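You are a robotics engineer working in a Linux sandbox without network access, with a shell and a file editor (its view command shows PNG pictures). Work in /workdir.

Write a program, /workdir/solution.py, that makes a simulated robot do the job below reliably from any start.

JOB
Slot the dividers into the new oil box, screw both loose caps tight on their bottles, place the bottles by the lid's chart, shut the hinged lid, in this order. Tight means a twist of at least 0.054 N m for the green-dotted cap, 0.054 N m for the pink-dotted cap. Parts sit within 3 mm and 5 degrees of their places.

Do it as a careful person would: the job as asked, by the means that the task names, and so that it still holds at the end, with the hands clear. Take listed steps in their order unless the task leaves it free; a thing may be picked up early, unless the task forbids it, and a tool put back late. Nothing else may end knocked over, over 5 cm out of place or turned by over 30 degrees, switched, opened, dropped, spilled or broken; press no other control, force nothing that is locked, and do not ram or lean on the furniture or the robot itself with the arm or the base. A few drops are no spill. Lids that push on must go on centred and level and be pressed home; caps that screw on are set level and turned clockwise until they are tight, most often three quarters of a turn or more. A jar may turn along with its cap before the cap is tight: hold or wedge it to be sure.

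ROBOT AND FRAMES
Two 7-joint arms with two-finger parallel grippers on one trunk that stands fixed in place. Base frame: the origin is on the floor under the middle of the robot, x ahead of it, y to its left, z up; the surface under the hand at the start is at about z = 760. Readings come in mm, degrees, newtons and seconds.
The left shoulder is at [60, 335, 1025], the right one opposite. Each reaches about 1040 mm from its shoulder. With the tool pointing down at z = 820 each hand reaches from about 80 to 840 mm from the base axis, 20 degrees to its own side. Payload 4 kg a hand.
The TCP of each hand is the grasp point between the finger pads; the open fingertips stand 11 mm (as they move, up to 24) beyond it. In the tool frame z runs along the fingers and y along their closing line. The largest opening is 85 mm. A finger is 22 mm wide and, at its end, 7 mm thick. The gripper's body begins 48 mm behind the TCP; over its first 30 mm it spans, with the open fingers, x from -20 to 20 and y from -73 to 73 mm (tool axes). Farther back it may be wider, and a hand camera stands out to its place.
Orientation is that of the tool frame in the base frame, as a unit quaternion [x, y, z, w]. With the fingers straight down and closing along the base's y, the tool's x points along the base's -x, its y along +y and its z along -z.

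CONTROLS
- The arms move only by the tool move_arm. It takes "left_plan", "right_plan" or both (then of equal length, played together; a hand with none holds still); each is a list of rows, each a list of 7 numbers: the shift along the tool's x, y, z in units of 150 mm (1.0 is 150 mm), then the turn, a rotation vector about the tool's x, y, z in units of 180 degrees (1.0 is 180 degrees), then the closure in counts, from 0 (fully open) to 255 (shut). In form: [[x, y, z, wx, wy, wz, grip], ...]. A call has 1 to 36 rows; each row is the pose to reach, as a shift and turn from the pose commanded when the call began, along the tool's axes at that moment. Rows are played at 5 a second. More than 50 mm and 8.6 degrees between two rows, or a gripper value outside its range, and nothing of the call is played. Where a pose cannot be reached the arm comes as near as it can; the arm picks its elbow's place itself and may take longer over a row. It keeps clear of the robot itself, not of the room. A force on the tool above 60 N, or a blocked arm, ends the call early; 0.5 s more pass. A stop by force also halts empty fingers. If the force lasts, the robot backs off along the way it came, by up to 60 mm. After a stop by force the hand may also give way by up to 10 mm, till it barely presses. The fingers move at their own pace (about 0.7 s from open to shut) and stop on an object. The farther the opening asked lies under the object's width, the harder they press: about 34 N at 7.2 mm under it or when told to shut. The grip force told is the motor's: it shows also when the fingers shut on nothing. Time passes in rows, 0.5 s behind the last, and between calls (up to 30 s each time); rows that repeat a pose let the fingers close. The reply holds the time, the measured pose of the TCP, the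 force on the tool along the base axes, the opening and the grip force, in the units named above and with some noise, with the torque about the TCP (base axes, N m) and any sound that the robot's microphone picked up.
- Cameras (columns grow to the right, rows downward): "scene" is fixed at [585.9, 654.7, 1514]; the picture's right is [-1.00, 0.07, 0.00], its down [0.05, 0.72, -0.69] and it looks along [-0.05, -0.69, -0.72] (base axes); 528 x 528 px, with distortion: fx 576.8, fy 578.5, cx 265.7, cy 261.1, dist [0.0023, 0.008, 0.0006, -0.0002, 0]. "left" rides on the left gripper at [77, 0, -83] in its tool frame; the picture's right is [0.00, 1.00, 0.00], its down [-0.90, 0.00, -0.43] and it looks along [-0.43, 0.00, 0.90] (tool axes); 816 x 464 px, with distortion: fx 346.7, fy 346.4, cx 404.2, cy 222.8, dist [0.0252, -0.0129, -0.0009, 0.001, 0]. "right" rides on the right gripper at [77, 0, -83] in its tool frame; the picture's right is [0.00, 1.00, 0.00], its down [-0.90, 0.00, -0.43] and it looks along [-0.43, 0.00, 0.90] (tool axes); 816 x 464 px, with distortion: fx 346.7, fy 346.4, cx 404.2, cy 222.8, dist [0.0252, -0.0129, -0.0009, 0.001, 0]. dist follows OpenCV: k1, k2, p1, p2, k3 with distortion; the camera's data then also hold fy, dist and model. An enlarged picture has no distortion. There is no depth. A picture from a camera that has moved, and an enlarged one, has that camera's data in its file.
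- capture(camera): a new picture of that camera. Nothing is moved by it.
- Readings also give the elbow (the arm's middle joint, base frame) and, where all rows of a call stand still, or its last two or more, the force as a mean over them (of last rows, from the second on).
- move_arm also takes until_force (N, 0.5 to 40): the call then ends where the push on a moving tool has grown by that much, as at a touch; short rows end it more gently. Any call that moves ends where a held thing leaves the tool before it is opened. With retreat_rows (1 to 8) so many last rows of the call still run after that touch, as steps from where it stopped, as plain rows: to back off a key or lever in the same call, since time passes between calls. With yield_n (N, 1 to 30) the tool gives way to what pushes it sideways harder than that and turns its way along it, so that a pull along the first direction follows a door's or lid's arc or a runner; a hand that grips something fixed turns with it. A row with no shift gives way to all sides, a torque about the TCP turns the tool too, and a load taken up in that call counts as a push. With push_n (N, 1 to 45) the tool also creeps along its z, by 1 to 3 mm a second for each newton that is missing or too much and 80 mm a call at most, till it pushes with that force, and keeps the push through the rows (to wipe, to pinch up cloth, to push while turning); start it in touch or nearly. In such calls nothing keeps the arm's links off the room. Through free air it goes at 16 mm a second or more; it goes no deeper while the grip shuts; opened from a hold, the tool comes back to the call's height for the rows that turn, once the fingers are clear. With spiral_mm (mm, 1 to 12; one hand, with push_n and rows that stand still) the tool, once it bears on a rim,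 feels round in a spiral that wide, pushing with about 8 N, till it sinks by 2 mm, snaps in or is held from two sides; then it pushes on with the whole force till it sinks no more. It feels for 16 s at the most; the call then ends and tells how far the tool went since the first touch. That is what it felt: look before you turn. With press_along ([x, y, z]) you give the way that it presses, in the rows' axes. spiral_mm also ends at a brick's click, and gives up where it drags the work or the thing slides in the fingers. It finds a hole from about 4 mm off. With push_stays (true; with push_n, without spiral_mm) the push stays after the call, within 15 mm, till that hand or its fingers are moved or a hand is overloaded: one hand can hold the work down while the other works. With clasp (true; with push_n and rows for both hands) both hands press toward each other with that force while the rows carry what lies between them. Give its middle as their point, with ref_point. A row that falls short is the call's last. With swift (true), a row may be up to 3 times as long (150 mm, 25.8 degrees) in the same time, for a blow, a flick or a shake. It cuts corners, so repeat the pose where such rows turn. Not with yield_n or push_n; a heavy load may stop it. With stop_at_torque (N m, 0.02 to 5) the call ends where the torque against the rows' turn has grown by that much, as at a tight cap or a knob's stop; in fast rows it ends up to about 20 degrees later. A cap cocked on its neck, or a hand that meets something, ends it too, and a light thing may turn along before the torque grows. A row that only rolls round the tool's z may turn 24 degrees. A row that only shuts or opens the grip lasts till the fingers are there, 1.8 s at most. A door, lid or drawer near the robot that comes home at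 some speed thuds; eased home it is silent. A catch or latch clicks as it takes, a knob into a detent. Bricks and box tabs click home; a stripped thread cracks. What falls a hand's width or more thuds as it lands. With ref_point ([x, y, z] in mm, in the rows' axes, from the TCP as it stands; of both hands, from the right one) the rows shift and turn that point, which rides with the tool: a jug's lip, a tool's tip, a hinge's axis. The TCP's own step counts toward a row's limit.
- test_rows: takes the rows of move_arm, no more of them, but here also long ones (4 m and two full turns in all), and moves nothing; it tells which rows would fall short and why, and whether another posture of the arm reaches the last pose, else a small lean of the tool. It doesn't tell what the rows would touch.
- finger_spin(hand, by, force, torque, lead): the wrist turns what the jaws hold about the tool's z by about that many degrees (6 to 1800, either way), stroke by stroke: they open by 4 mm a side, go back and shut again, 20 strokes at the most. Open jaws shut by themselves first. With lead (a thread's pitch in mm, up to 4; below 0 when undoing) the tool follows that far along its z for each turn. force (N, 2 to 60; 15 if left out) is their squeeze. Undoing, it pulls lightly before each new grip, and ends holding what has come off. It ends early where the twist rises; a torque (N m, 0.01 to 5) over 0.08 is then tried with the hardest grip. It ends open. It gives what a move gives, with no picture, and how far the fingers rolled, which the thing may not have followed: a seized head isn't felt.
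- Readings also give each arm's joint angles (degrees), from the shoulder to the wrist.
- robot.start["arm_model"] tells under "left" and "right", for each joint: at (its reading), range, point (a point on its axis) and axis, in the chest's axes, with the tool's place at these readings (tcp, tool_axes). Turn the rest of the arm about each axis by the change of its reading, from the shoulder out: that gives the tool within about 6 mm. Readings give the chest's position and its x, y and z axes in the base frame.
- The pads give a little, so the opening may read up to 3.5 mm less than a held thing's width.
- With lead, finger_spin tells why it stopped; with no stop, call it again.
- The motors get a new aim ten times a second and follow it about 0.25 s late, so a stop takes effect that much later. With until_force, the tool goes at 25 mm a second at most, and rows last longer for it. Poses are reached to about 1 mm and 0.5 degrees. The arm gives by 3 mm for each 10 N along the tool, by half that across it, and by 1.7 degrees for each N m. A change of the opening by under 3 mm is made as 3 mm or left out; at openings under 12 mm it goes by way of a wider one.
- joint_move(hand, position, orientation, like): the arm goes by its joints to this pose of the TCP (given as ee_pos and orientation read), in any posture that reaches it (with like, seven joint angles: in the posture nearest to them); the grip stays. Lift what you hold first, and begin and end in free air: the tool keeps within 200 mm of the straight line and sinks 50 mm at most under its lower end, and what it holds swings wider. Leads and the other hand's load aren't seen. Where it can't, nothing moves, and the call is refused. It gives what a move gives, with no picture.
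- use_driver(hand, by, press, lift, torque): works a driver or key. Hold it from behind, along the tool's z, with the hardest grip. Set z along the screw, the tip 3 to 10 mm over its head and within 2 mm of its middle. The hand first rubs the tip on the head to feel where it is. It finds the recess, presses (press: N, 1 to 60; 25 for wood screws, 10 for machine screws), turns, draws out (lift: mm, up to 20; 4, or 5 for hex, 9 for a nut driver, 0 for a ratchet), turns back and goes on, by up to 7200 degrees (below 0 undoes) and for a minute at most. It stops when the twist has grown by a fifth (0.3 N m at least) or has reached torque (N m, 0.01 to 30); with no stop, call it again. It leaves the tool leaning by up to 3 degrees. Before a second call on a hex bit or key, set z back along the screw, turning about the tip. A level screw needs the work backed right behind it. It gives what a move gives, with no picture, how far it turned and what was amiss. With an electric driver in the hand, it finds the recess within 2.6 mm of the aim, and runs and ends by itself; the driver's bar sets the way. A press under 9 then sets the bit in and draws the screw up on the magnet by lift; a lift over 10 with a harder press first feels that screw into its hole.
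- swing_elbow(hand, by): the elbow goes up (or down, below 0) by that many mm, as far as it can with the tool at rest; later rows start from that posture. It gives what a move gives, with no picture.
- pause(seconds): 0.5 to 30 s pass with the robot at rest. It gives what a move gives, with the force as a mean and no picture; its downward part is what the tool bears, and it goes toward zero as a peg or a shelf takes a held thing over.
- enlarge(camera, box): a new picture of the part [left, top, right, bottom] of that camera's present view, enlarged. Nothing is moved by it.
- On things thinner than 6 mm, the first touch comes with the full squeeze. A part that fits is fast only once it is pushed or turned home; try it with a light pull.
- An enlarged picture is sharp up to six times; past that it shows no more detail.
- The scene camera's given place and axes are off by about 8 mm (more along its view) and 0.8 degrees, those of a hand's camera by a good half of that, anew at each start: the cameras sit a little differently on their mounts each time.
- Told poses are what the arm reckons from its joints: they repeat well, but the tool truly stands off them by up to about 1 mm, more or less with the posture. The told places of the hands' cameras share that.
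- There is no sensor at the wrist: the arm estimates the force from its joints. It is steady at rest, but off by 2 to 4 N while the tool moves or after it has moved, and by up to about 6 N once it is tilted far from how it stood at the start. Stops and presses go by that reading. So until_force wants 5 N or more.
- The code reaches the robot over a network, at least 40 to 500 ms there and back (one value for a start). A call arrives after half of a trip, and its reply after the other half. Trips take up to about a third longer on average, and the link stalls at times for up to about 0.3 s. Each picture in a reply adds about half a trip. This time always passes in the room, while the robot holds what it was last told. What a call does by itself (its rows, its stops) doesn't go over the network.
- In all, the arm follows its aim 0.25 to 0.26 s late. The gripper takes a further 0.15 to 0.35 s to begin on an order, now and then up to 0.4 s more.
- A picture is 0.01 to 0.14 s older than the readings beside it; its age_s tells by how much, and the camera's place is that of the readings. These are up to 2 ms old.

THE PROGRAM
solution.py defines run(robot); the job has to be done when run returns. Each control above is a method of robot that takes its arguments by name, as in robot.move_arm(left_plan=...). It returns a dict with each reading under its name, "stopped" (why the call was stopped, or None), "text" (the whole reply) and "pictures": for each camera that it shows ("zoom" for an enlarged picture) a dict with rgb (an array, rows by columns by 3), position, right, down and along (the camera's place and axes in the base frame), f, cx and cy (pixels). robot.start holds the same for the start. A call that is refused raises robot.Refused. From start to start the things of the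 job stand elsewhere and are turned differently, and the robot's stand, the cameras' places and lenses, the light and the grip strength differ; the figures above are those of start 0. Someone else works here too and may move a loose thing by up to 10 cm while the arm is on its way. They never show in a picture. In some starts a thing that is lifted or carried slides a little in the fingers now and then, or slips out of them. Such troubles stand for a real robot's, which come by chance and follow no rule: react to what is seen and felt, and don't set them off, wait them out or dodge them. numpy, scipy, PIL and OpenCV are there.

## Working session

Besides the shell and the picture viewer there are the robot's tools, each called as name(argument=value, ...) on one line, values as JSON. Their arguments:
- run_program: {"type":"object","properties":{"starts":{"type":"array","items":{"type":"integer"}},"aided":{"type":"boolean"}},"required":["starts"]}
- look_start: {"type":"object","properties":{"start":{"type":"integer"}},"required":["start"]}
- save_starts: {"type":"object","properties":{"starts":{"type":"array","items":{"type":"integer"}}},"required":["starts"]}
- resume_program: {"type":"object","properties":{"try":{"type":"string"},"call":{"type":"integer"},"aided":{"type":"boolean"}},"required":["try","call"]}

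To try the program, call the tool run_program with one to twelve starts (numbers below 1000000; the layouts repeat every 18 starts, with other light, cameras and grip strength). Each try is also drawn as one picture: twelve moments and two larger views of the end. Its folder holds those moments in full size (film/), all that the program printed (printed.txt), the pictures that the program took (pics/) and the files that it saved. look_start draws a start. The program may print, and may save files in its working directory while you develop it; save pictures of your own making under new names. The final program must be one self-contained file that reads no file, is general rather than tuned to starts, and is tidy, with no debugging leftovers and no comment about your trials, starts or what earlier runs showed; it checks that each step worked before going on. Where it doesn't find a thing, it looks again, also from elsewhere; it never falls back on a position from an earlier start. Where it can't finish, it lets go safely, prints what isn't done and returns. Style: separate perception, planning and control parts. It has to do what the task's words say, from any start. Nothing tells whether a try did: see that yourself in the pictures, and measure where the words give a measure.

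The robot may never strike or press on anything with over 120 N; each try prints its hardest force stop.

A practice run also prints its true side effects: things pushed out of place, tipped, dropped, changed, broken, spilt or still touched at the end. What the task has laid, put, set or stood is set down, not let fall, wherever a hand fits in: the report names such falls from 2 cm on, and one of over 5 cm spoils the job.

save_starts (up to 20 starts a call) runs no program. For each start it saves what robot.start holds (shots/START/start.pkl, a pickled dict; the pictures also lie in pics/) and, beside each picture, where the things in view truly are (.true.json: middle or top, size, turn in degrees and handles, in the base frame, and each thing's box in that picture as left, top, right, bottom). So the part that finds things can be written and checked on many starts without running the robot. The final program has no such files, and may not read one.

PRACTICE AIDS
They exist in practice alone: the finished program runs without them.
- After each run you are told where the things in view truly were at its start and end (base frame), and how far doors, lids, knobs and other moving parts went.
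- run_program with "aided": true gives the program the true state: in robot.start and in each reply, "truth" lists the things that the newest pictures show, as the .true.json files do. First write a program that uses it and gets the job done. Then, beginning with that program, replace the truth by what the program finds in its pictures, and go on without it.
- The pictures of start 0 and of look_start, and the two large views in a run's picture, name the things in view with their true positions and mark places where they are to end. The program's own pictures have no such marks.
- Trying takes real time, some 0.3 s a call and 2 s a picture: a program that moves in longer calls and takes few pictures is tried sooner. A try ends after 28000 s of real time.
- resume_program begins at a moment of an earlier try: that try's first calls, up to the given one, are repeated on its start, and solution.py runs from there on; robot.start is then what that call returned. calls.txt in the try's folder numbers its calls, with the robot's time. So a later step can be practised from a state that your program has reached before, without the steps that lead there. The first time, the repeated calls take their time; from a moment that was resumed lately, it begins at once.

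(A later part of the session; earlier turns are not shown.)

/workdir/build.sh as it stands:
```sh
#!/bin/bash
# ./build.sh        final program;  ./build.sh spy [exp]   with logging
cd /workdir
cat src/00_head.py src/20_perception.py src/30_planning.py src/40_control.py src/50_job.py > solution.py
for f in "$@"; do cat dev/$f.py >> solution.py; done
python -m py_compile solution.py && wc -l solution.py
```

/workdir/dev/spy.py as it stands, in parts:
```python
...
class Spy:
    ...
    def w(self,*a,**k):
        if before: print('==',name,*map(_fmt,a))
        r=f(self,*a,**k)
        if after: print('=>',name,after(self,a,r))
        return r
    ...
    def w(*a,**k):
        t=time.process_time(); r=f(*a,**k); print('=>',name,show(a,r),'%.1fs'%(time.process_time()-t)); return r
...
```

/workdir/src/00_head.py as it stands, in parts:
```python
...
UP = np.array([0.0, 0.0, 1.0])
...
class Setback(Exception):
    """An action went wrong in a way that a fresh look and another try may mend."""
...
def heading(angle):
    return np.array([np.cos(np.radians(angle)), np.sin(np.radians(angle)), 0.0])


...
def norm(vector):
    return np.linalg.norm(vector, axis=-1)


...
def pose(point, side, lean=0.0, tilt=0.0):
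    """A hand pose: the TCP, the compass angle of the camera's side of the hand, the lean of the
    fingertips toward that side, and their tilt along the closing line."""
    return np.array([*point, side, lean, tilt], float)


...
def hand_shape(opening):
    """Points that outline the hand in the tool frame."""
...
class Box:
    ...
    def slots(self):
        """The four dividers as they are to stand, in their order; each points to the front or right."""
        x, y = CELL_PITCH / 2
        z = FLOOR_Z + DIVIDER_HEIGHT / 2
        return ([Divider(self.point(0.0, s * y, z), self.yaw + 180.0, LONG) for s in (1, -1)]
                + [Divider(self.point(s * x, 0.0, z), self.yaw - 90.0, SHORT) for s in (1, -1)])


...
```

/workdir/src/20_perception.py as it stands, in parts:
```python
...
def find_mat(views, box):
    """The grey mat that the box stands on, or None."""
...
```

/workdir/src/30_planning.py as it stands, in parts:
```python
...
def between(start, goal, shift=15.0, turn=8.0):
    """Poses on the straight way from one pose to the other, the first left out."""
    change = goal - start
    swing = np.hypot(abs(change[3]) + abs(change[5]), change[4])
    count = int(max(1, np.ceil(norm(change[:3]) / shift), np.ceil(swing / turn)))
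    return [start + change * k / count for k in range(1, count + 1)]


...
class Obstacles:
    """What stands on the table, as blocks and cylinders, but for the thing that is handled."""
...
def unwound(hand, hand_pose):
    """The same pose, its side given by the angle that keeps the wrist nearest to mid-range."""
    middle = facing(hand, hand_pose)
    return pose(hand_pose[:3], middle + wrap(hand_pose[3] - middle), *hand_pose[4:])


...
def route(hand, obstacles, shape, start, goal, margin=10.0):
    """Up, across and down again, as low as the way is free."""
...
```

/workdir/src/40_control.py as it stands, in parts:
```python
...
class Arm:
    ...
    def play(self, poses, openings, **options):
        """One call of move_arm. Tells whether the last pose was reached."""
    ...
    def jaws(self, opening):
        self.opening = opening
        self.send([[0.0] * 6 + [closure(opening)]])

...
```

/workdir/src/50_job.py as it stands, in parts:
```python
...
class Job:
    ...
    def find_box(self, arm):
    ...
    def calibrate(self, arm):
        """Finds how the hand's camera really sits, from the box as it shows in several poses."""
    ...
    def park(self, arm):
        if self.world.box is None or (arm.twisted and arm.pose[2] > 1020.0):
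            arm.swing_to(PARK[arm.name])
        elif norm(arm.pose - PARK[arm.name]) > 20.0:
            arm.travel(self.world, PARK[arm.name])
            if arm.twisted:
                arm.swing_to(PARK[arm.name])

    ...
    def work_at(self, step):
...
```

```bash
cd /workdir; sed -n 290,520p src/50_job.py; cat dev/spy.py; cat dev/exp.py; cat dev/ed.py; cat sm.sh fn.sh
```

```text
    def slot_is_filled(self):
        """Presses on the next slot. Tells whether a divider is home in it."""
        arm, slot = self.right, self.world.box.slots()[self.world.seated]
        lean = best_of([(merit, lean) for lean, merit in leans_for_slot(self.world, slot).items()], "the slot is out of reach")
        above = unwound(arm.name, raised(grasp_divider(slot, slot.yaw, lean), 35.0))
        arm.travel(self.world, above, 0.0)
        for force in (10.0, 20.0):
            height = arm.feel_height(slot.top, *above[3:5], force)
            if height < 2.5:
                return height > -4.0
        raise Setback("the divider does not go all the way down")

    def screw_on(self, arm, cap, bottle):
        """Sets the cap on the neck and runs it down, pressing the bottle onto the mat meanwhile."""
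        grasp = self.take(arm, cap, plan_cap_grasp(arm.name, self.world, cap))
        side = facing(arm.name, bottle.base) + STROKE / 2
        for nudge in (0.0, -1.2, 1.2):
            arm.travel(self.world, delivery(grasp, cap.base, bottle.base + (CAP_REST + 50.0) * UP, side, 0.0), without=cap)
            self.look_closely(arm, bottle)
            seated = delivery(grasp, cap.base, bottle.base + CAP_REST * UP + nudge * heading(side), side, 0.0)
            arm.move([raised(seated, 18.0)])
            if arm.lower(raised(seated, -7.0)) < 2.0:
                raise Setback("there is no neck under the cap")
            if arm.press(5.0) < seated[2] + 5.5:
                break
        else:
            raise Setback("the cap does not go over the neck")
        self.world.items.remove(cap)
        bottle.kind, arm.load = "bottle", None
        arm.roll(STROKE, 12.0, push_n=10.0)
        arm.release(JAW_CLEARANCE)
        arm.rise(20.0)
        arm.roll(-STROKE, 22.0)
        arm.move([raised(grasp_from_above(bottle, side, 0.0), 15.0)])
        arm.lower(grasp_from_above(bottle, side, 0.0))
        arm.grasp(item_shape(bottle), 2 * CAP_RADIUS)
        arm.roll(STROKE, 12.0, push_n=10.0)
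        arm.release(JAW_CLEARANCE)
        arm.rise(40.0)

    def tighten(self, bottle):
        """The right hand holds the bottle while the left one turns the cap up to its twist."""
        left, right = self.left, self.right
        up, down = plan_transfer(left.name, self.world, bottle, bottle.base, leans=(0.0,))
        for station, waiting, hold in plans_to_hold(self.world, bottle, up):
            if right.can_follow([raised(waiting, 100.0), waiting, hold]):
                break
        else:
            raise Setback("no way to hold the bottle")
        self.park(left)
        right.move([raised(waiting, 100.0), waiting], 45.0)
        grasp = self.take(left, bottle, up)
        hanging = station[:3] + axes(station) @ (in_tool(grasp, bottle.base) * [1, 0, 1])
        left.travel(self.world, station, without=bottle)
        try:
            right.move([hold], shift=15.0)
            right.grasp(hanging[None], 2 * BODY_RADIUS)
            if any(left.spin(360.0, TIGHT_TWIST, THREAD_PITCH) for _ in range(2)):
                self.loose.discard(bottle.number)
            left.move([station])
            left.grasp(item_shape(replace(bottle, base=hanging)), 2 * CAP_RADIUS)
            left.origin = grasp
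        finally:
            right.release(20.0)
            right.move([waiting])
        self.put(left, bottle, grasp)
        left.rise(30.0)
        self.park(right)
        if bottle.number in self.loose:
            raise Setback("the cap did not come up to its twist")

    def swing_lid(self):
        box = self.world.box
        for arm, side in product((self.left, self.right) if box.centre[1] > 0 else (self.right, self.left), (90.0, -90.0)):
            path = lid_path(box, side, 25.0 if arm is self.left else -25.0)
            poses = [p for p, _ in path]
            above = shifted(poses[0], -45.0 * axes(poses[0])[:, 2])
            if arm.can_follow([above] + poses[::8] + poses[-1:]):
                break
        else:
            raise Setback("the lid is out of reach")
        self.park(self.other(arm))
        arm.travel(self.world, above, 85.0)
        arm.move(poses[:1], shift=10.0)
        for start in range(1, len(path), 30):
            if not arm.play(*zip(*path[start:start + 30]), until_force=15.0):
                raise Setback("the lid met something")
        self.world.lid = 0.0
        arm.move([shifted(arm.pose, -30.0 * axes(arm.pose)[:, 2] + 10.0 * UP)])
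        return arm

    def let_go(self, arm):
        """After a setback: puts back what the hand holds, opens it and takes it out of the way."""
        arm.resync()
        if arm.load is not None and arm.width > 1.0:
            with suppress(Setback):
                arm.rise(50.0)
                arm.move([raised(arm.origin, max(60.0, arm.pose[2] - arm.origin[2])), raised(arm.origin, 45.0)])
                arm.lower(raised(arm.origin, -2.5))
        if 1.0 < arm.width < 30.0 and arm.opening < arm.width - 1.0:
            arm.release(JAW_CLEARANCE / 2)
        arm.load = None
        with suppress(Setback, self.robot.Refused):
            if arm.pose[2] < 950.0:
                arm.rise(70.0)
            self.park(arm)

    # ---- the steps: each call does one piece and tells whether the step is complete ----

    def get_ready(self):
        left, right = self.left, self.right
        self.park(left)
        views = [self.find_box(right)]
        views += self.calibrate(right)
        mat = find_mat(views, self.world.box)
        if mat is None:
            raise Setback("the mat is not in sight")
        self.world.mat = mat
        self.park(right)
        self.calibrate(left)
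        self.look_at_chart(left)
        self.park(left)
        return True

    def slot_dividers(self):
        world, arm = self.world, self.right
        self.look_at_box(arm, 90.0)
        self.survey_dividers(arm)
        while world.seated < 4:
            slot = world.box.slots()[world.seated]
            if len(world.dividers) >= 4 - world.seated or not self.slot_is_filled():
                divider = best_of([(abs(d.roll), d) for d in world.dividers if d.length == slot.length],
                                  "no divider for the next slot is in sight")
                if not divider.roll:
                    self.take_divider(divider, slot)
                elif lies_clear(world, divider):
                    self.turn_on_edge(divider, slot)
                else:
                    self.lay_flat(divider)
                    return False
                self.insert(divider)
                if not self.slot_is_filled():
                    raise Setback("the divider is not in its slot")
            world.seated += 1
        self.park(arm)
        return True

    def cap_bottles(self):
        world, arm = self.world, self.left
        self.survey_items(arm)
        self.loose |= {item.number for item in world.items if item.kind == "open"}
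        if not self.loose:
            return True
        bottle = next(item for item in world.items if item.kind != "cap" and item.number == min(self.loose))
        if not bottle.upright:
            self.stand_up(arm, bottle)
        elif bottle.kind == "bottle":
            self.tighten(bottle)
        elif not room_to_turn(world, bottle, bottle.base):
            self.set_aside(arm, bottle, next(spot for spot in free_spots(world, bottle) if room_to_turn(world, bottle, spot)))
        else:
            cap = min((item for item in world.items if item.kind == "cap"),
                      key=lambda cap: (cap.number != bottle.number, cap.upright))
            if cap.upright:
                self.screw_on(arm, cap, bottle)
            else:
                self.stand_up(arm, cap)
        return False

    def place_bottles(self):
        world, arm = self.world, self.left
        self.survey_items(arm)
        bottles = [item for item in world.items if item.kind != "cap"]
        waiting = ([bottle for bottle in bottles if norm(bottle.base - world.box.cell(bottle.number)) > 9.0]
                   or self.off_centre(arm, bottles))
        if not waiting:
            return True

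        def blocked(bottle):
            return any(norm(other.base - world.box.cell(bottle.number)) < 20.0 for other in waiting if other is not bottle)

        bottle = min(waiting, key=lambda item: (not world.box.holds(item.base), item.lying, item.base[1]))
        if bottle.lying:
            self.stand_up(arm, bottle)
        elif blocked(bottle):
            self.set_aside(arm, bottle, free_spots(world, bottle)[0])
        else:
            self.put_in_cell(arm, bottle)
        return False

    def shut_lid(self):
        arm = self.swing_lid()
        front = self.world.box.lid_point(0.0, LID_LENGTH - 20.0, 0.0, LID_TOP)
        side = facing(arm.name, front)
        arm.travel(self.world, pose(front + 60.0 * UP, side), 0.0)
        if not abs(arm.feel_height(front, side, 0.0, 8.0)) < 3.0:
            raise Setback("the lid is not down on the rim")
        return True

    def work_at(self, step):
        setbacks = 0
        for _ in range(30):
            try:
                if step():
                    return
            except (Setback, self.robot.Refused) as trouble:
                print("Setback:", trouble)
                for arm in (self.left, self.right):
                    self.let_go(arm)
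                setbacks += 1
                if setbacks == SETBACKS_PER_STEP:
                    break
        raise Unfinished


def run(robot):
    job = Job(robot)
    steps = [("finding the box and reading its chart", job.get_ready), ("slotting the dividers", job.slot_dividers),
             ("screwing the caps tight", job.cap_bottles), ("placing the bottles", job.place_bottles),
             ("shutting the lid", job.shut_lid)]
    with suppress(Unfinished):
        while steps:
            job.work_at(steps[0][1])
            print("Done:", steps.pop(0)[0])
    for arm in (job.left, job.right):
        job.let_go(arm)
    for name, _ in steps:
        print("Not done:", name)


import pickle, sys, time, traceback
class Spy:
    def __init__(s,robot):
        s.r=robot; s.start=robot.start; s.Refused=robot.Refused; s.truth=robot.start.get('truth'); s.prev=None; s.shots=[]; s.t=0; s.n=0
    def __getattr__(s,name):
        f=getattr(s.r,name)
        def call(**kw):
            s.n+=1; r=f(**kw)
            if r.get('truth'): s.truth=r['truth']
            h='left' if 'left_plan' in kw or kw.get('hand')=='left' else 'right'
            extra=[l for l in r['text'].split('\n') if not l.startswith(('left','right','time_s','chest'))]
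            opts={k:v for k,v in kw.items() if 'plan' not in k}
            if name=='pause': s.t=r['time_s']; return r
            if name=='test_rows': print('  test',h,r['text'][:200])
            elif h+'_ee_pos' in r:
                s.t=r['time_s']
                e=Rotation.from_quat(r[h+'_orientation']).as_euler('ZYX',degrees=True)
                print(' ',h[0],s.n,name[:4],len(kw.get(h+'_plan',[])),opts or '',r[h+'_ee_pos'],'%.0f %.0f %.0f'%(e[0],-e[1],wrap(e[2]-180)),'F',r[h+'_force'],'w',r[h+'_gripper_width'],round(r[h+'_finger_force']),'J',np.round(r[h+'_joint angles']).astype(int).tolist(),'t',r['time_s'],extra or '')
            if s.truth and h+'_ee_pos' in r and name!='test_rows':
                wd=r[h+'_gripper_width']; Rm=Rotation.from_quat(r[h+'_orientation']).as_matrix(); pp=np.array(r[h+'_ee_pos'])
                if 1<wd<27 and r[h+'_finger_force']>10:
                    c=[t for t in s.truth if 'yaw' in t and (('divider' in t['name'])==(wd<5))]
                    t=min(c,key=lambda t:norm(np.array(t['centre'])-pp-Rm[:,2]*(27 if wd<5 else 30))) if c else None
                    if t: print('      H'+'ELD',h[0],t['name'],((np.array(t['centre'])-pp)@Rm).round(1).tolist(),'tilt',t['tilt'])
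            if s.truth:
                now={}
                for t in s.truth:
                    k=t['name']
                    while k in now: k+='+'
                    now[k]=(t['centre'],t.get('yaw',t.get('now')),t.get('tilt'))
                if s.prev:
                        p=s.prev.get(k)
                        if p is None or norm(np.array(v[0])-p[0])>1.5 or abs(wrap(v[1]-p[1]))>3 or abs((v[2] or 0)-(p[2] or 0))>1.5:
                            print('      TRUE',k,*v); s.prev[k]=v
                else: s.prev=now
            return r
        return call
def _fmt(x):
    if isinstance(x,Item): return '%s#%s%s%s'%(x.kind,x.number,x.base.round(1).tolist(),'' if x.upright else ' ax%.0f'%azimuth(x.axis) if x.lying else ' INV')
    if isinstance(x,Divider): return 'div%.0f%s@%.1f r%.0f'%(x.length,x.middle.round(1).tolist(),x.yaw,x.roll)
    if isinstance(x,Box): return 'box%s@%.2f'%(x.centre.round(1).tolist(),x.yaw)
    if isinstance(x,Mat): return 'mat%s%s@%.1f'%(x.centre.round(1).tolist(),x.half.round(1).tolist(),x.yaw)
    if isinstance(x,Arm): return x.name
    if isinstance(x,(list,tuple)): return '['+' '.join(map(_fmt,x))+']'
    if isinstance(x,(float,np.ndarray)): return str(np.round(np.asarray(x,float),2).tolist())
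    return '' if isinstance(x,(View,Mosaic,World)) else str(x)
_look=Arm.look
def look(self,target=None,half=None):
    v=_look(self,target,half); p=dict(v.picture); p['rgb']=cv2.imencode('.png',p['rgb'])[1]
    fs=[f.name for f in traceback.extract_stack() if f.name not in('<listcomp>','look','w')]
    spy=self.robot; spy.shots.append(dict(tag=fs[-1],hand=self.name,pic=p,truth=spy.truth,pose=self.measured(),width=self.width,target=target,t=spy.t,mount=self.camera.mount.copy(),grey=self.camera.grey.copy(),box=JOB[0].world.box and (JOB[0].world.box.centre,JOB[0].world.box.yaw),mat=JOB[0].world.mat and vars(JOB[0].world.mat)))
    print('  shot',len(spy.shots)-1,fs[-1]); return v
Arm.look=look
def _trace_method(cls,name,before=True,after=None):
    f=getattr(cls,name)
    def w(self,*a,**k):
        if before: print('==',name,*map(_fmt,a))
        r=f(self,*a,**k)
        if after: print('=>',name,after(self,a,r))
        return r
    setattr(cls,name,w)
for _n in ('insert','screw_on','tighten','stand_up','lay_elsewhere','set_aside','put_in_cell','swing_lid','let_go','turn_over','lay_flat','turn_on_edge'):
    if hasattr(Job,_n): _trace_method(Job,_n)
_trace_method(Job,'calibrate',False,lambda s,a,r:_fmt([a[0],len(r),a[0].camera.mount,a[0].camera.grey,s.world.box]))
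_trace_method(Job,'look_closely',False,lambda s,a,r:_fmt(a[1]))
_trace_method(Job,'off_centre',False,lambda s,a,r:_fmt([(b.base-s.world.box.cell(b.number))[:2].round(1) for b in sorted(a[1],key=lambda b:b.number)]))
_trace_method(Arm,'feel_height',False,lambda s,a,r:_fmt(r))
def _trace_fn(name,show=lambda a,r:_fmt(r)):
    f=globals()[name]
    def w(*a,**k):
        t=time.process_time(); r=f(*a,**k); print('=>',name,show(a,r),'%.1fs'%(time.process_time()-t)); return r
    globals()[name]=w
for _n in ('locate_box','find_mat','read_chart','find_dividers','fit_divider','end_offset'): _trace_fn(_n)
_trace_fn('find_items',lambda a,r:len(r))
_trace_fn('name_items',lambda a,r:_fmt(sorted(a[0],key=lambda i:(i.kind,i.number or 0))))
JOB=[]
_init=Job.__init__
def _new(self,robot): _init(self,robot); JOB.append(self)
Job.__init__=_new
_run=run
def run(robot):
    spy=Spy(robot); t=time.process_time()
    try: (globals().get('experiment') or _run)(spy)
    except Exception: traceback.print_exc(file=sys.stdout)
    pickle.dump(spy.shots,open('shots.pkl','wb'))
    print(' '*3100); print('END t',spy.t,'cpu %.0f'%(time.process_time()-t))

def quick_ready(job):
    job.park(job.left)
    views=[job.find_box(job.right)]; views+=job.calibrate(job.right); job.world.mat=find_mat(views,job.world.box)
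def drop_divider(job,d,slot,rng,path):
    arm=job.right; w=job.world
    up=plan_divider(arm.name,w,d,slot)
    arm.travel(w,raised(up,HOVER),24.); arm.move([raised(up,18.)]); arm.lower(up); arm.grasp(divider_shape(d),3.)
    goal=unwound('right',pose(slot.top+25*heading(slot.yaw)+73*UP,slot.yaw,up[4]))
    way=[arm.pose,raised(arm.pose,50.)]+route('right',Obstacles(w,d),np.vstack([hand_shape(12.),arm.load]),raised(arm.pose,50.),goal)
    way=[p for a,b in zip(way,way[1:]) for p in between(a,b,12.,4.)]
    s=np.cumsum([0]+[norm((b-a)[:3]) for a,b in zip(way,way[1:])])+12; k=int(np.searchsorted(s,path)); way=way[:k+6]
    arm.load=None; arm.play(way,[0. if i<max(k-2,0) else 16. for i in range(len(way))])
    w.dividers.remove(d); arm.rise(40.)
def experiment(spy):
    job=Job(spy); w=job.world; quick_ready(job); job.survey_dividers(job.right)
    rng=np.random.default_rng(int(abs(spy.start['right_ee_pos'][0]*10)))
    for n,d in enumerate(list(w.dividers)):
        path=rng.uniform(20,190); print('## drop',path); drop_divider(job,d,w.box.slots()[n],rng,path)
        middle = w.box.point(-10.0, -150.0, MAT_Z + 15.0)
        for x, y in ((-130.0, -190.0), (110.0, -190.0), (-10.0, -60.0)):
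            v=survey_view('right', w.box.point(x, y, MAT_Z + 360.0), middle, 90.0)
            if v is not None: job.right.travel(w,v,0.); job.right.look(middle,190.)
        print('##',[(t['name'][0],t['centre'],t['yaw'],t['tilt']) for t in spy.truth if 'divider' in t['name']])
def sub(p,old,new):
    s=open(p).read(); assert s.count(old)==1,(p,old,s.count(old)); open(p,'w').write(s.replace(old,new))
def cut(p,a,b,new):
    s=open(p).read(); i=s.index(a); j=s.index(b,i) if b else len(s); open(p,'w').write(s[:i]+new+s[j:])
H,PE,PL,C,J=['/workdir/src/%s.py'%n for n in('00_head','20_perception','30_planning','40_control','50_job')]
#!/bin/bash
# sm.sh RUNPREFIX : compact story of each try
for d in runs/$1*/; do echo "## $d $(tail -1 $d/printed.txt)"; grep -n "Setback\|^== [^l]\|== lay\|Not done\|Trace\|Error" $d/printed.txt | sed -e 's/\[.*//' -e 's/== //' -e 's/ left//; s/ right//' -e 's/put_in_cell bottle/P/; s/insert div/D/; s/stand_up/up/; s/; the commanded.*//' | awk -F: '{n=$1; $1=""; if ($0~/Setback|Not done|Trace|Error/) printf "\n   !%s%s\n", n, substr($0,1,150); else printf "%s", $0} END{print ""}'; done
f () 
{ 
    sed -n "$2p" runs/$1/printed.txt | sed -e 's/; the commanded pose.*//' -e 's/stopped in //' -e 's/the force on the tool changed by as much as was asked/TOUCH/' -e "s/{'until_force': \([0-9]*\).0}/u\1/" -e 's/ J \[[^]]*\]//' | cut -c1-${3:-170};
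    echo
}
```

```bash
cd /workdir; cat dev/P.py dev/data.py dev/t_fd.py; for d in runs/022*; do echo $d; grep '^##' $d/printed.txt | cut -c1-330; done; grep -l "slipped" runs/*/printed.txt | while read f; do echo $f; grep -B40 "slipped" $f | grep '^== ' | tail -3; done
```

```text
import sys; sys.path.insert(0,'/workdir/dev')
from data import *
import time,warnings
for f in ('00_head','20_perception','30_planning'): exec(compile(open(f'/workdir/src/{f}.py').read(),f,'exec'))
np.set_printoptions(precision=2,suppress=True,linewidth=200)
def V(cam,x): return View(cam[x['hand']],x['pic'],x['pose'],x['width'])
def tbox(x):
    t=[t for t in x['truth'] if t['name']=='hinged lid']
    return Box(np.array(t[0]['pivot'][:2])-[66.5,0],0.) if t else None
def W(x):
    c=Camera(); c.mount,c.grey=x['mount'].copy(),x['grey'].copy(); return View(c,x['pic'],x['pose'],x['width'])
def world_of(x): return World(Box(*x['box']),Mat(**x['mat']))
def mosaics(s,i,n=2): return [Mosaic([W(s[i+3*k+1]),W(s[i+3*k+2]),W(s[i+3*k])]) for k in range(n)]
import pickle,cv2,numpy as np,glob,os
def shots(r):
    s=pickle.load(open(f'/workdir/runs/{r}/shots.pkl','rb'))
    for x in s:
        x['pic']=dict(x['pic']); x['pic']['rgb']=cv2.imdecode(x['pic']['rgb'],1)
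    return s
def runs(*pre): return [p.split('/')[-2] for p in sorted(glob.glob('/workdir/runs/*/shots.pkl')) if not pre or p.split('/')[-2][:3] in pre]
def sheet(ims,cols,w,out='/workdir/tmp/a.png'):
    h=int(w*ims[0].shape[0]/ims[0].shape[1]); ims=[cv2.resize(np.ascontiguousarray(i).astype(np.uint8),(w,h),interpolation=cv2.INTER_AREA) for i in ims]
    while len(ims)%cols: ims.append(np.zeros_like(ims[0]))
    cv2.imwrite(out,np.vstack([np.hstack(ims[k:k+cols]) for k in range(0,len(ims),cols)])[:,:,::-1])
import sys
from P import *
for r in runs(*sys.argv[1:]):
    s=shots(r); xs=[x for x in s if x['tag']=='experiment']
    groups=[[x for x in s if x['tag']=='survey_dividers' and x['target'] is not None][:2]]+[xs[k:k+2] for k in range(0,len(xs),3)]
    for g in groups:
        if len(g)<2: continue
        t0=time.time(); ds=find_dividers([W(x) for x in g],world_of(g[0])); T=[t for t in g[-1]['truth'] if 'divider' in t['name']]; row=[]
        for t in T:
            d=min(ds,key=lambda d:norm(d.middle-t['centre']),default=None); stand=t['tilt'] in(0,180)
            if d is None or norm((d.middle-t['centre'])[:2])>12: row.append('MISS%d'%t['tilt']); continue
            e=(d.middle-t['centre']); ok=d.length==t['size'][0] and bool(d.roll)!=stand
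            row.append('.' if ok and stand and norm(e)<2.2 else '%s[%d]%s y%.0f up%.0f'%('' if ok else 'BAD',t['tilt'],e.round(0),(d.yaw-t['yaw']+90)%180-90,azimuth(d.axes[:,2])))
        print(r[-3:],len(ds),*row,'%.1fs'%(time.time()-t0))
runs/022_start320
## drop 121.50972595279065
## [('l', [680.0, -130.0, 776.0], -86.0, 69), ('s', [610.0, -165.0, 785.0], -90.0, 180), ('l', [660.0, -165.0, 785.0], -90.0, 0), ('s', [560.0, -165.0, 785.0], -90.0, 180)]
## drop 79.72984043835461
## [('l', [680.0, -130.0, 776.0], -86.0, 69), ('s', [610.0, -165.0, 785.0], -90.0, 180), ('l', [660.0, -166.0, 785.0], -90.0, 0), ('s', [560.0, -165.0, 785.0], -90.0, 180)]
## drop 106.97130411326556
## [('l', [680.0, -130.0, 776.0], -86.0, 69), ('s', [610.0, -166.0, 785.0], -90.0, 180), ('l', [660.0, -166.0, 785.0], -90.0, 0), ('s', [560.0, -165.0, 785.0], -90.0, 180)]
## drop 41.57096147421724
## [('l', [680.0, -130.0, 776.0], -86.0, 69), ('s', [610.0, -166.0, 785.0], -90.0, 180), ('l', [660.0, -166.0, 785.0], -90.0, 0), ('s', [560.0, -166.0, 785.0], -90.0, 180)]
runs/022_start321
## drop 159.97965737639512
## [('l', [567.0, -147.0, 788.0], -60.0, 35), ('s', [510.0, -215.0, 785.0], -90.0, 180), ('l', [559.0, -215.0, 785.0], -90.0, 3), ('s', [460.0, -215.0, 785.0], -90.0, 180)]
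## drop 143.09783822692273
## [('l', [561.0, -151.0, 778.0], -62.0, 85), ('s', [510.0, -216.0, 785.0], -90.0, 180), ('l', [528.0, -156.0, 777.0], -62.0, 98), ('s', [460.0, -215.0, 785.0], -90.0, 180)]
## drop 147.19368619501194
## [('l', [561.0, -151.0, 778.0], -62.0, 87), ('s', [508.0, -158.0, 779.0], -89.0, 87), ('l', [528.0, -156.0, 777.0], -62.0, 91), ('s', [460.0, -215.0, 785.0], -90.0, 180)]
## drop 166.92597927265751
## [('l', [561.0, -151.0, 778.0], -62.0, 87), ('s', [508.0, -158.0, 779.0], -89.0, 87), ('l', [528.0, -156.0, 777.0], -62.0, 91), ('s', [489.0, -142.0, 785.0], -88.0, 165)]
runs/022_start322
## drop 70.03908751029441
## [('l', [603.0, -215.0, 791.0], -90.0, 30), ('s', [510.0, -215.0, 785.0], -90.0, 180), ('l', [560.0, -215.0, 785.0], -90.0, 0), ('s', [460.0, -215.0, 785.0], -90.0, 180)]
## drop 169.2619567277528
## [('l', [610.0, -215.0, 785.0], -90.0, 0), ('s', [510.0, -215.0, 785.0], -90.0, 180), ('l', [529.0, -119.0, 770.0], -20.0, 90), ('s', [460.0, -215.0, 785.0], -90.0, 180)]
## drop 104.34863010727535
## [('l', [610.0, -215.0, 785.0], -90.0, 0), ('s', [541.0, -179.0, 777.0], -91.0, 105), ('l', [529.0, -119.0, 770.0], -20.0, 90), ('s', [460.0, -215.0, 785.0], -90.0, 180)]
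## drop 83.6231328664102
## [('l', [610.0, -215.0, 785.0], -90.0, 0), ('s', [541.0, -179.0, 777.0], -91.0, 105), ('l', [529.0, -119.0, 770.0], -20.0, 90), ('s', [441.0, -215.0, 776.0], -90.0, 68)]
runs/022_start323
## drop 82.33979168271338
## [('l', [710.0, -214.0, 785.0], -90.0, 0), ('s', [610.0, -215.0, 785.0], -90.0, 180), ('l', [660.0, -215.0, 785.0], -90.0, 0), ('s', [560.0, -215.0, 785.0], -90.0, 180)]
## drop 100.10225497344943
## [('l', [710.0, -214.0, 785.0], -90.0, 0), ('s', [610.0, -215.0, 785.0], -90.0, 180), ('l', [660.0, -215.0, 785.0], -90.0, 0), ('s', [560.0, -215.0, 785.0], -90.0, 180)]
## drop 25.697753769217996
## [('l', [710.0, -214.0, 785.0], -90.0, 0), ('s', [610.0, -215.0, 785.0], -90.0, 180), ('l', [660.0, -215.0, 785.0], -90.0, 0), ('s', [560.0, -215.0, 785.0], -90.0, 180)]
## drop 120.56363282837366
## [('l', [710.0, -214.0, 785.0], -90.0, 0), ('s', [610.0, -215.0, 785.0], -90.0, 180), ('l', [660.0, -215.0, 785.0], -90.0, 0), ('s', [572.0, -183.0, 785.0], -90.0, 180)]
runs/012_start0/printed.txt
== insert ['', '', ''] t 32.0
== insert ['', '', ''] t 50.0
== insert ['', '', ''] t 69.3
runs/012_start9/printed.txt
== insert ['', '', ''] t 35.5
runs/014_start22/printed.txt
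== insert ['', '', ''] t 70.7
== insert ['', '', ''] t 93.5
runs/014_start53/printed.txt
== insert ['', '', ''] t 54.5
== insert ['', '', ''] t 75.8
runs/014_start9/printed.txt
== insert ['', '', ''] t 98.4
runs/015_start0/printed.txt
== transfer ['', 'juniper', ''] t 547.2
== transfer ['', 'patchouli', ''] t 564.5
runs/015_start100/printed.txt
== tighten ['lime'] t 230.3
runs/018_start0/printed.txt
== insert right div122[658.8, -215.2, 801.0]@90.0
runs/020_start0/printed.txt
== tighten bottle#3[544.0, 162.9, 769.0]
== put_in_cell left bottle#7[544.9, 107.4, 769.0]
== put_in_cell left bottle#4[607.7, 230.9, 769.0]
```

```bash
cd /workdir; cat > dev/exp.py <<'EOF'

def quick_ready(job):
    job.park(job.left)
    views=[job.find_box(job.right)]; views+=job.calibrate(job.right); job.world.mat=find_mat(views,job.world.box)
def drop_along(arm,way,path,opening):
    way=[p for a,b in zip(way,way[1:]) for p in between(a,b,12.,4.)]
    s=np.cumsum([0]+[norm((b-a)[:3]) for a,b in zip(way,way[1:])])+12; k=int(np.searchsorted(s,path)); way=way[:k+6][:36]
    arm.load=None; arm.play(way,[0. if i<max(k-2,0) else opening for i in range(len(way))])
    print('## dropped at',path); arm.jaws(0.); raise Setback('slipped (on purpose)')
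def experiment(spy):
    job=Job(spy); w=job.world; quick_ready(job)
    rng=np.random.default_rng(int(abs(spy.start['right_ee_pos'][0]*10)))
    ins=job.insert; count=[0]; drops=set(rng.choice(5,2,replace=False))
    def insert(d):
        count[0]+=1
        if count[0]-1 in drops:
            arm=job.right; slot=w.box.slots()[w.seated]
            goal=unwound('right',pose(slot.top+25*heading(slot.yaw)+73*UP,slot.yaw,arm.pose[4]))
            drop_along(arm,[arm.pose]+route('right',Obstacles(w,d),np.vstack([hand_shape(12.),arm.load]),arm.pose,goal),rng.uniform(30,130),16.)
        ins(d)
    job.insert=insert
    job.work_at(job.slot_dividers)
    print('##',[(t['name'][0],t['centre'],t['yaw'],t['tilt']) for t in spy.truth if 'divider' in t['name']])
EOF
./build.sh spy exp
```

```text
2120 solution.py
```

run_program(starts=[321,322], aided=true)

```text
start 321: the program ran to its end; ended at 587 s after 295 calls; force stops 0; side effects: none; picture: runs/023_start321/film.png
truly, at the start (base frame, mm): long divider middle [610.0, -215.0, 785.0], turned -90.0 degrees; short divider middle [510.0, -215.0, 785.0], turned -90.0 degrees; long divider middle [560.0, -215.0, 785.0], turned -90.0 degrees; short divider middle [460.0, -215.0, 785.0], turned -90.0 degrees; patchouli oil bottle middle [550.0, 163.0, 799.0], turned -115.0 degrees; lime oil bottle middle [490.0, 105.0, 797.0], turned -78.0 degrees; clove oil bottle middle [609.0, 85.0, 799.0], turned -1.0 degrees; jasmine oil bottle middle [607.0, 297.0, 790.0], turned -179.0 degrees; chamomile oil bottle middle [556.0, 304.0, 790.0], turned 178.0 degrees; rose oil bottle middle [490.0, 159.0, 797.0], turned -80.0 degrees; pepper oil bottle middle [550.0, 101.0, 799.0], turned -93.0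 degrees; mandarin oil bottle middle [449.0, 227.0, 799.0], turned -150.0 degrees; juniper oil bottle middle [617.0, 179.0, 799.0], turned 21.0 degrees; green-dotted cap middle [375.0, 88.0, 770.0], turned 80.0 degrees; pink-dotted cap middle [433.0, 159.0, 778.0], turned -90.0 degrees; hinged lid middle [653.0, -20.0, 868.0], turned to 108.0 degrees (shut 0.0, open 108.0)
truly, at the end (base frame, mm): long divider middle [540.0, -2.0, 790.0], turned 0.0 degrees; short divider middle [510.0, -215.0, 785.0], turned -90.0 degrees; long divider middle [444.0, -40.0, 770.0], turned -92.0 degrees; short divider middle [460.0, -215.0, 785.0], turned -90.0 degrees; patchouli oil bottle middle [550.0, 163.0, 799.0], turned -115.0 degrees; lime oil bottle middle [490.0, 105.0, 797.0], turned -78.0 degrees; clove oil bottle middle [609.0, 85.0, 799.0], turned -1.0 degrees; jasmine oil bottle middle [607.0, 297.0, 790.0], turned -179.0 degrees; chamomile oil bottle middle [556.0, 304.0, 790.0], turned 178.0 degrees; rose oil bottle middle [490.0, 159.0, 797.0], turned -80.0 degrees; pepper oil bottle middle [550.0, 101.0, 799.0], turned -93.0 degrees; mandarin oil bottle middle [449.0, 227.0, 799.0], turned -150.0 degrees; juniper oil bottle middle [617.0, 179.0, 799.0], turned 21.0 degrees; green-dotted cap middle [375.0, 88.0, 770.0], turned 80.0 degrees; pink-dotted cap middle [433.0, 159.0, 778.0], turned -90.0 degrees; hinged lid middle [652.0, -20.0, 868.0], turned to 108.0 degrees (shut 0.0, open 108.0)
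truly, parts that move: hinged lid turns from 0 (shut) to 108 (open) degrees: 108 at the start, 108 to 108 on the way, 108 at the end
                                                                                                                                                                                                                                                                                                                                                                                                                                                                                                                                                                                                                                                                                                                                                                                                                                                                                                                                                                                                                                                                                                                                                                                                                                                                                                                                                                                                                                                                                                                                                                                                                                                                                                                                                                                                                                                                                                                                                                                                                                                                                                                                                                                                                                                                                                                                                          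                                                                                                                                                                                                                     
END t 586.4 cpu 139

start 322: the program ran to its end; ended at 571 s after 258 calls; force stops 0; side effects: none; picture: runs/023_start322/film.png
truly, at the start (base frame, mm): long divider middle [610.0, -215.0, 785.0], turned -90.0 degrees; short divider middle [510.0, -215.0, 785.0], turned -90.0 degrees; long divider middle [560.0, -215.0, 785.0], turned -90.0 degrees; short divider middle [460.0, -215.0, 785.0], turned -90.0 degrees; patchouli oil bottle middle [553.0, 145.0, 799.0], turned 27.0 degrees; lime oil bottle middle [454.0, 101.0, 797.0], turned 180.0 degrees; clove oil bottle middle [610.0, 105.0, 799.0], turned -91.0 degrees; jasmine oil bottle middle [637.0, 337.0, 790.0], turned -25.0 degrees; chamomile oil bottle middle [587.0, 302.0, 790.0], turned -52.0 degrees; rose oil bottle middle [490.0, 159.0, 797.0], turned -80.0 degrees; pepper oil bottle middle [550.0, 101.0, 799.0], turned -93.0 degrees; mandarin oil bottle middle [469.0, 216.0, 799.0], turned 93.0 degrees; juniper oil bottle middle [610.0, 159.0, 799.0], turned -69.0 degrees; green-dotted cap middle [415.0, 78.0, 778.0], turned -42.0 degrees; pink-dotted cap middle [424.0, 184.0, 778.0], turned 54.0 degrees; hinged lid middle [653.0, -20.0, 868.0], turned to 108.0 degrees (shut 0.0, open 108.0)
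truly, at the end (base frame, mm): long divider middle [579.0, -176.0, 787.0], turned -74.0 degrees; short divider middle [510.0, -215.0, 785.0], turned -90.0 degrees; long divider middle [559.0, -215.0, 785.0], turned -90.0 degrees; short divider middle [460.0, -215.0, 785.0], turned -90.0 degrees; patchouli oil bottle middle [553.0, 145.0, 799.0], turned 27.0 degrees; lime oil bottle middle [454.0, 101.0, 797.0], turned 180.0 degrees; clove oil bottle middle [610.0, 105.0, 799.0], turned -91.0 degrees; jasmine oil bottle middle [637.0, 337.0, 790.0], turned -25.0 degrees; chamomile oil bottle middle [587.0, 302.0, 790.0], turned -52.0 degrees; rose oil bottle middle [490.0, 159.0, 797.0], turned -80.0 degrees; pepper oil bottle middle [550.0, 101.0, 799.0], turned -93.0 degrees; mandarin oil bottle middle [469.0, 216.0, 799.0], turned 93.0 degrees; juniper oil bottle middle [610.0, 159.0, 799.0], turned -69.0 degrees; green-dotted cap middle [415.0, 78.0, 778.0], turned -42.0 degrees; pink-dotted cap middle [424.0, 184.0, 778.0], turned 54.0 degrees; hinged lid middle [653.0, -20.0, 868.0], turned to 108.0 degrees (shut 0.0, open 108.0)
truly, parts that move: hinged lid turns from 0 (shut) to 108 (open) degrees: 108 at the start, 108 to 108 on the way, 108 at the end
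                                                                                                                                                                                                                                                                                                                                                                                                                                                                                                                                                                                                                                                                                                                                                                                                                                                                                                                                                                                                                                                                                                                                                                                                                                                                                                                                                                                                                                                                                                                                                                                                                                                                                                                                                                                                                                                                                                                                                                                                                                                                                                                                                                                                                                                                                                                                                                                                                                                                                                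                                                                               
END t 571.2 cpu 167
```

```bash
cd /workdir; for d in runs/023*; do echo $d; grep -n '^##\|^==\|Setback\|find_dividers\|Trace\|Error\|TRUE.*divider' $d/printed.txt | cut -c1-200 | uniq | head -70; done
```

```text
runs/023_start321
33:=> find_dividers [div122[609.4, -215.2, 785.0]@90.0 r0 div122[559.1, -215.1, 785.0]@90.0 r0 div113[509.2, -215.2, 785.0]@90.0 r0 div113[459.3, -215.4, 785.0]@90.0 r0] 5.7s
43:      TRUE long divider [609.0, -215.0, 834.0] -90.0 0
44:== insert div122[609.4, -215.2, 785.0]@90.0 r0
47:      TRUE long divider [514.0, -2.0, 851.0] 0.0 0
54:      TRUE long divider [539.0, -2.0, 851.0] 0.0 0
57:      TRUE long divider [539.0, -2.0, 839.0] 0.0 0
60:      TRUE long divider [539.0, -1.0, 820.0] 0.0 0
63:      TRUE long divider [539.0, -2.0, 790.0] 0.0 0
81:      TRUE long divider+ [560.0, -215.0, 836.0] -90.0 0
83:      TRUE long divider+ [554.0, -135.0, 770.0] -42.0 90
84:## dropped at 104.81981540883056
86:Setback: slipped (on purpose)
87:== let_go left
88:== let_go right
105:=> find_dividers [div122[552.2, -133.9, 770.5]@138.1 r90 div113[509.1, -215.2, 785.0]@90.0 r0 div113[459.2, -215.4, 785.0]@90.0 r0] 5.4s
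106:== lay_flat div122[552.2, -133.9, 770.5]@138.1 r90
114:      TRUE long divider+ [554.0, -135.0, 819.0] -42.0 90
116:      TRUE long divider+ [429.0, -125.0, 797.0] -90.0 90
118:      TRUE long divider+ [429.0, -125.0, 784.0] -90.0 90
120:      TRUE long divider+ [429.0, -125.0, 771.0] -90.0 90
138:=> find_dividers [div122[428.3, -125.4, 770.5]@90.6 r90 div113[509.5, -215.2, 785.0]@90.0 r0 div113[459.5, -215.0, 785.0]@90.3 r0] 6.6s
139:== turn_on_edge div122[428.3, -125.4, 770.5]@90.6 r90 div122[538.9, -38.5, 790.0]@180.2 r0
141:      TRUE long divider+ [444.0, -40.0, 770.0] -92.0 90
144:Setback: the divider is not where it was
145:== let_go left
146:== let_go right
162:=> find_dividers [div113[509.4, -215.6, 785.0]@90.0 r0 div113[459.7, -215.7, 785.0]@90.0 r0] 1.8s
170:=> find_dividers [div113[509.4, -215.5, 785.0]@90.0 r0 div113[459.4, -215.6, 785.0]@90.0 r0] 2.7s
180:=> find_dividers [div113[509.6, -215.4, 785.0]@90.0 r0 div113[459.7, -215.4, 785.0]@90.0 r0] 14.4s
186:Setback: no divider for the next slot is in sight
187:== let_go left
188:== let_go right
205:=> find_dividers [div113[509.2, -215.2, 785.0]@90.0 r0 div113[459.2, -215.4, 785.0]@90.0 r0] 1.9s
213:=> find_dividers [div113[509.3, -215.2, 785.0]@90.0 r0 div113[459.3, -215.5, 785.0]@90.0 r0] 2.4s
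223:=> find_dividers [div113[509.4, -215.4, 785.0]@90.0 r0 div113[459.3, -215.4, 785.0]@90.0 r0] 13.7s
229:Setback: no divider for the next slot is in sight
230:== let_go left
231:== let_go right
248:=> find_dividers [div113[509.4, -215.2, 785.0]@90.0 r0 div113[459.4, -215.4, 785.0]@90.0 r0] 1.7s
256:=> find_dividers [div113[509.4, -215.2, 785.0]@90.0 r0 div113[459.5, -215.2, 785.0]@90.1 r0] 2.7s
266:=> find_dividers [div113[509.6, -215.1, 785.0]@90.0 r0 div113[459.6, -215.4, 785.0]@90.0 r0] 14.1s
272:Setback: no divider for the next slot is in sight
273:== let_go left
274:== let_go right
291:=> find_dividers [div113[509.4, -215.5, 785.0]@90.0 r0 div113[459.4, -215.4, 785.0]@90.0 r0] 1.9s
299:=> find_dividers [div113[509.4, -215.2, 785.0]@90.0 r0 div113[459.4, -215.5, 785.0]@90.0 r0] 2.7s
309:=> find_dividers [div113[509.4, -215.3, 785.0]@90.1 r0 div113[459.6, -215.4, 785.0]@90.0 r0] 15.5s
315:Setback: no divider for the next slot is in sight
316:== let_go left
317:== let_go right
334:=> find_dividers [div113[509.5, -215.2, 785.0]@90.0 r0 div113[459.6, -215.4, 785.0]@90.0 r0] 2.7s
342:=> find_dividers [div113[509.4, -215.2, 785.0]@90.0 r0 div113[459.6, -215.2, 785.0]@90.0 r0] 2.4s
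352:=> find_dividers [div113[509.5, -215.1, 785.0]@90.0 r0 div113[459.4, -215.4, 785.0]@90.0 r0] 12.8s
358:Setback: no divider for the next slot is in sight
359:== let_go left
360:== let_go right
377:=> find_dividers [div113[509.2, -215.4, 785.0]@90.0 r0 div113[459.6, -215.6, 785.0]@90.0 r0] 3.1s
385:=> find_dividers [div113[509.4, -215.1, 785.0]@90.0 r0 div113[459.3, -215.4, 785.0]@90.0 r0] 2.7s
395:=> find_dividers [div113[509.6, -215.2, 785.0]@90.0 r0 div113[459.7, -215.4, 785.0]@90.0 r0] 14.0s
401:Setback: no divider for the next slot is in sight
402:== let_go left
403:== let_go right
407:Traceback (most recent call last):
runs/023_start322
32:=> find_dividers [div122[610.1, -215.4, 785.0]@90.0 r0 div122[560.3, -215.2, 785.0]@90.0 r0 div113[510.1, -215.4, 785.0]@90.0 r0 div113[460.3, -215.1, 785.0]@90.0 r0] 0.6s
42:      TRUE long divider [610.0, -215.0, 836.0] -90.0 0
44:      TRUE long divider [579.0, -176.0, 787.0] -74.0 44
45:      TRUE long divider+ [559.0, -215.0, 785.0] -90.0 4
46:## dropped at 79.61684123957374
48:Setback: slipped (on purpose)
49:== let_go left
50:== let_go right
66:=> find_dividers [div113[510.3, -215.6, 785.0]@90.0 r0 div113[460.5, -215.6, 785.0]@90.0 r0] 4.6s
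74:=> find_dividers [div113[510.6, -215.6, 785.0]@90.0 r0 div113[460.5, -215.6, 785.0]@90.0 r0] 7.5s
82:=> find_dividers [div113[510.3, -215.7, 785.0]@90.0 r0 div113[460.5, -215.4, 785.0]@90.0 r0] 11.3s
88:Setback: no divider for the next slot is in sight
89:== let_go left
90:== let_go right
107:=> find_dividers [div113[510.8, -215.4, 785.0]@90.0 r0 div113[460.8, -215.4, 785.0]@90.0 r0] 4.6s
115:=> find_dividers [div113[510.8, -215.4, 785.0]@90.0 r0 div113[460.8, -215.6, 785.0]@90.0 r0] 7.4s
123:=> find_dividers [div113[510.5, -215.7, 785.0]@90.0 r0 div113[460.5, -215.4, 785.0]@90.0 r0] 9.7s
129:Setback: no divider for the next slot is in sight
130:== let_go left
131:== let_go right
148:=> find_dividers [div113[510.8, -215.4, 785.0]@90.0 r0 div113[461.0, -215.3, 785.0]@90.0 r0] 5.0s
156:=> find_dividers [div113[510.6, -215.6, 785.0]@90.0 r0 div113[460.8, -215.4, 785.0]@90.0 r0] 9.5s
164:=> find_dividers [div113[510.5, -215.6, 785.0]@90.0 r0 div113[460.5, -215.6, 785.0]@90.0 r0] 10.3s
170:Setback: no divider for the next slot is in sight
171:== let_go left
172:== let_go right
189:=> find_dividers [div113[510.3, -215.6, 785.0]@90.0 r0 div113[460.8, -215.6, 785.0]@90.0 r0] 4.6s
197:=> find_dividers [div113[510.4, -215.8, 785.0]@90.2 r0 div113[460.8, -215.7, 785.0]@90.0 r0] 7.5s
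205:=> find_dividers [div113[510.3, -216.0, 785.0]@90.2 r0 div113[460.5, -215.6, 785.0]@90.0 r0] 11.1s
211:Setback: no divider for the next slot is in sight
212:== let_go left
213:== let_go right
230:=> find_dividers [div113[510.4, -215.5, 785.0]@89.5 r0 div113[460.6, -215.4, 785.0]@90.0 r0] 4.2s
238:=> find_dividers [div113[510.4, -215.5, 785.0]@89.8 r0 div113[460.5, -215.5, 785.0]@90.0 r0] 7.6s
246:=> find_dividers [div113[510.4, -215.8, 785.0]@89.8 r0 div113[460.5, -215.4, 785.0]@90.0 r0] 10.6s
252:Setback: no divider for the next slot is in sight
253:== let_go left
254:== let_go right
272:=> find_dividers [div113[510.1, -215.3, 785.0]@90.0 r0 div113[460.3, -215.1, 785.0]@90.0 r0] 4.5s
280:=> find_dividers [div113[510.3, -215.6, 785.0]@90.0 r0 div113[460.5, -215.5, 785.0]@90.0 r0] 7.2s
288:=> find_dividers [div113[510.2, -215.7, 785.0]@90.0 r0 div113[460.5, -215.4, 785.0]@90.0 r0] 10.3s
294:Setback: no divider for the next slot is in sight
295:== let_go left
296:== let_go right
313:=> find_dividers [div113[510.0, -215.6, 785.0]@90.0 r0 div113[460.4, -215.4, 785.0]@90.0 r0] 4.9s
321:=> find_dividers [div113[510.1, -215.6, 785.0]@90.0 r0 div113[460.3, -215.4, 785.0]@90.0 r0] 6.7s
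329:=> find_dividers [div113[510.3, -215.7, 785.0]@90.0 r0 div113[460.3, -215.7, 785.0]@89.6 r0] 11.1s
335:Setback: no divider for the next slot is in sight
336:== let_go left
337:== let_go right
341:Traceback (most recent call last):
```

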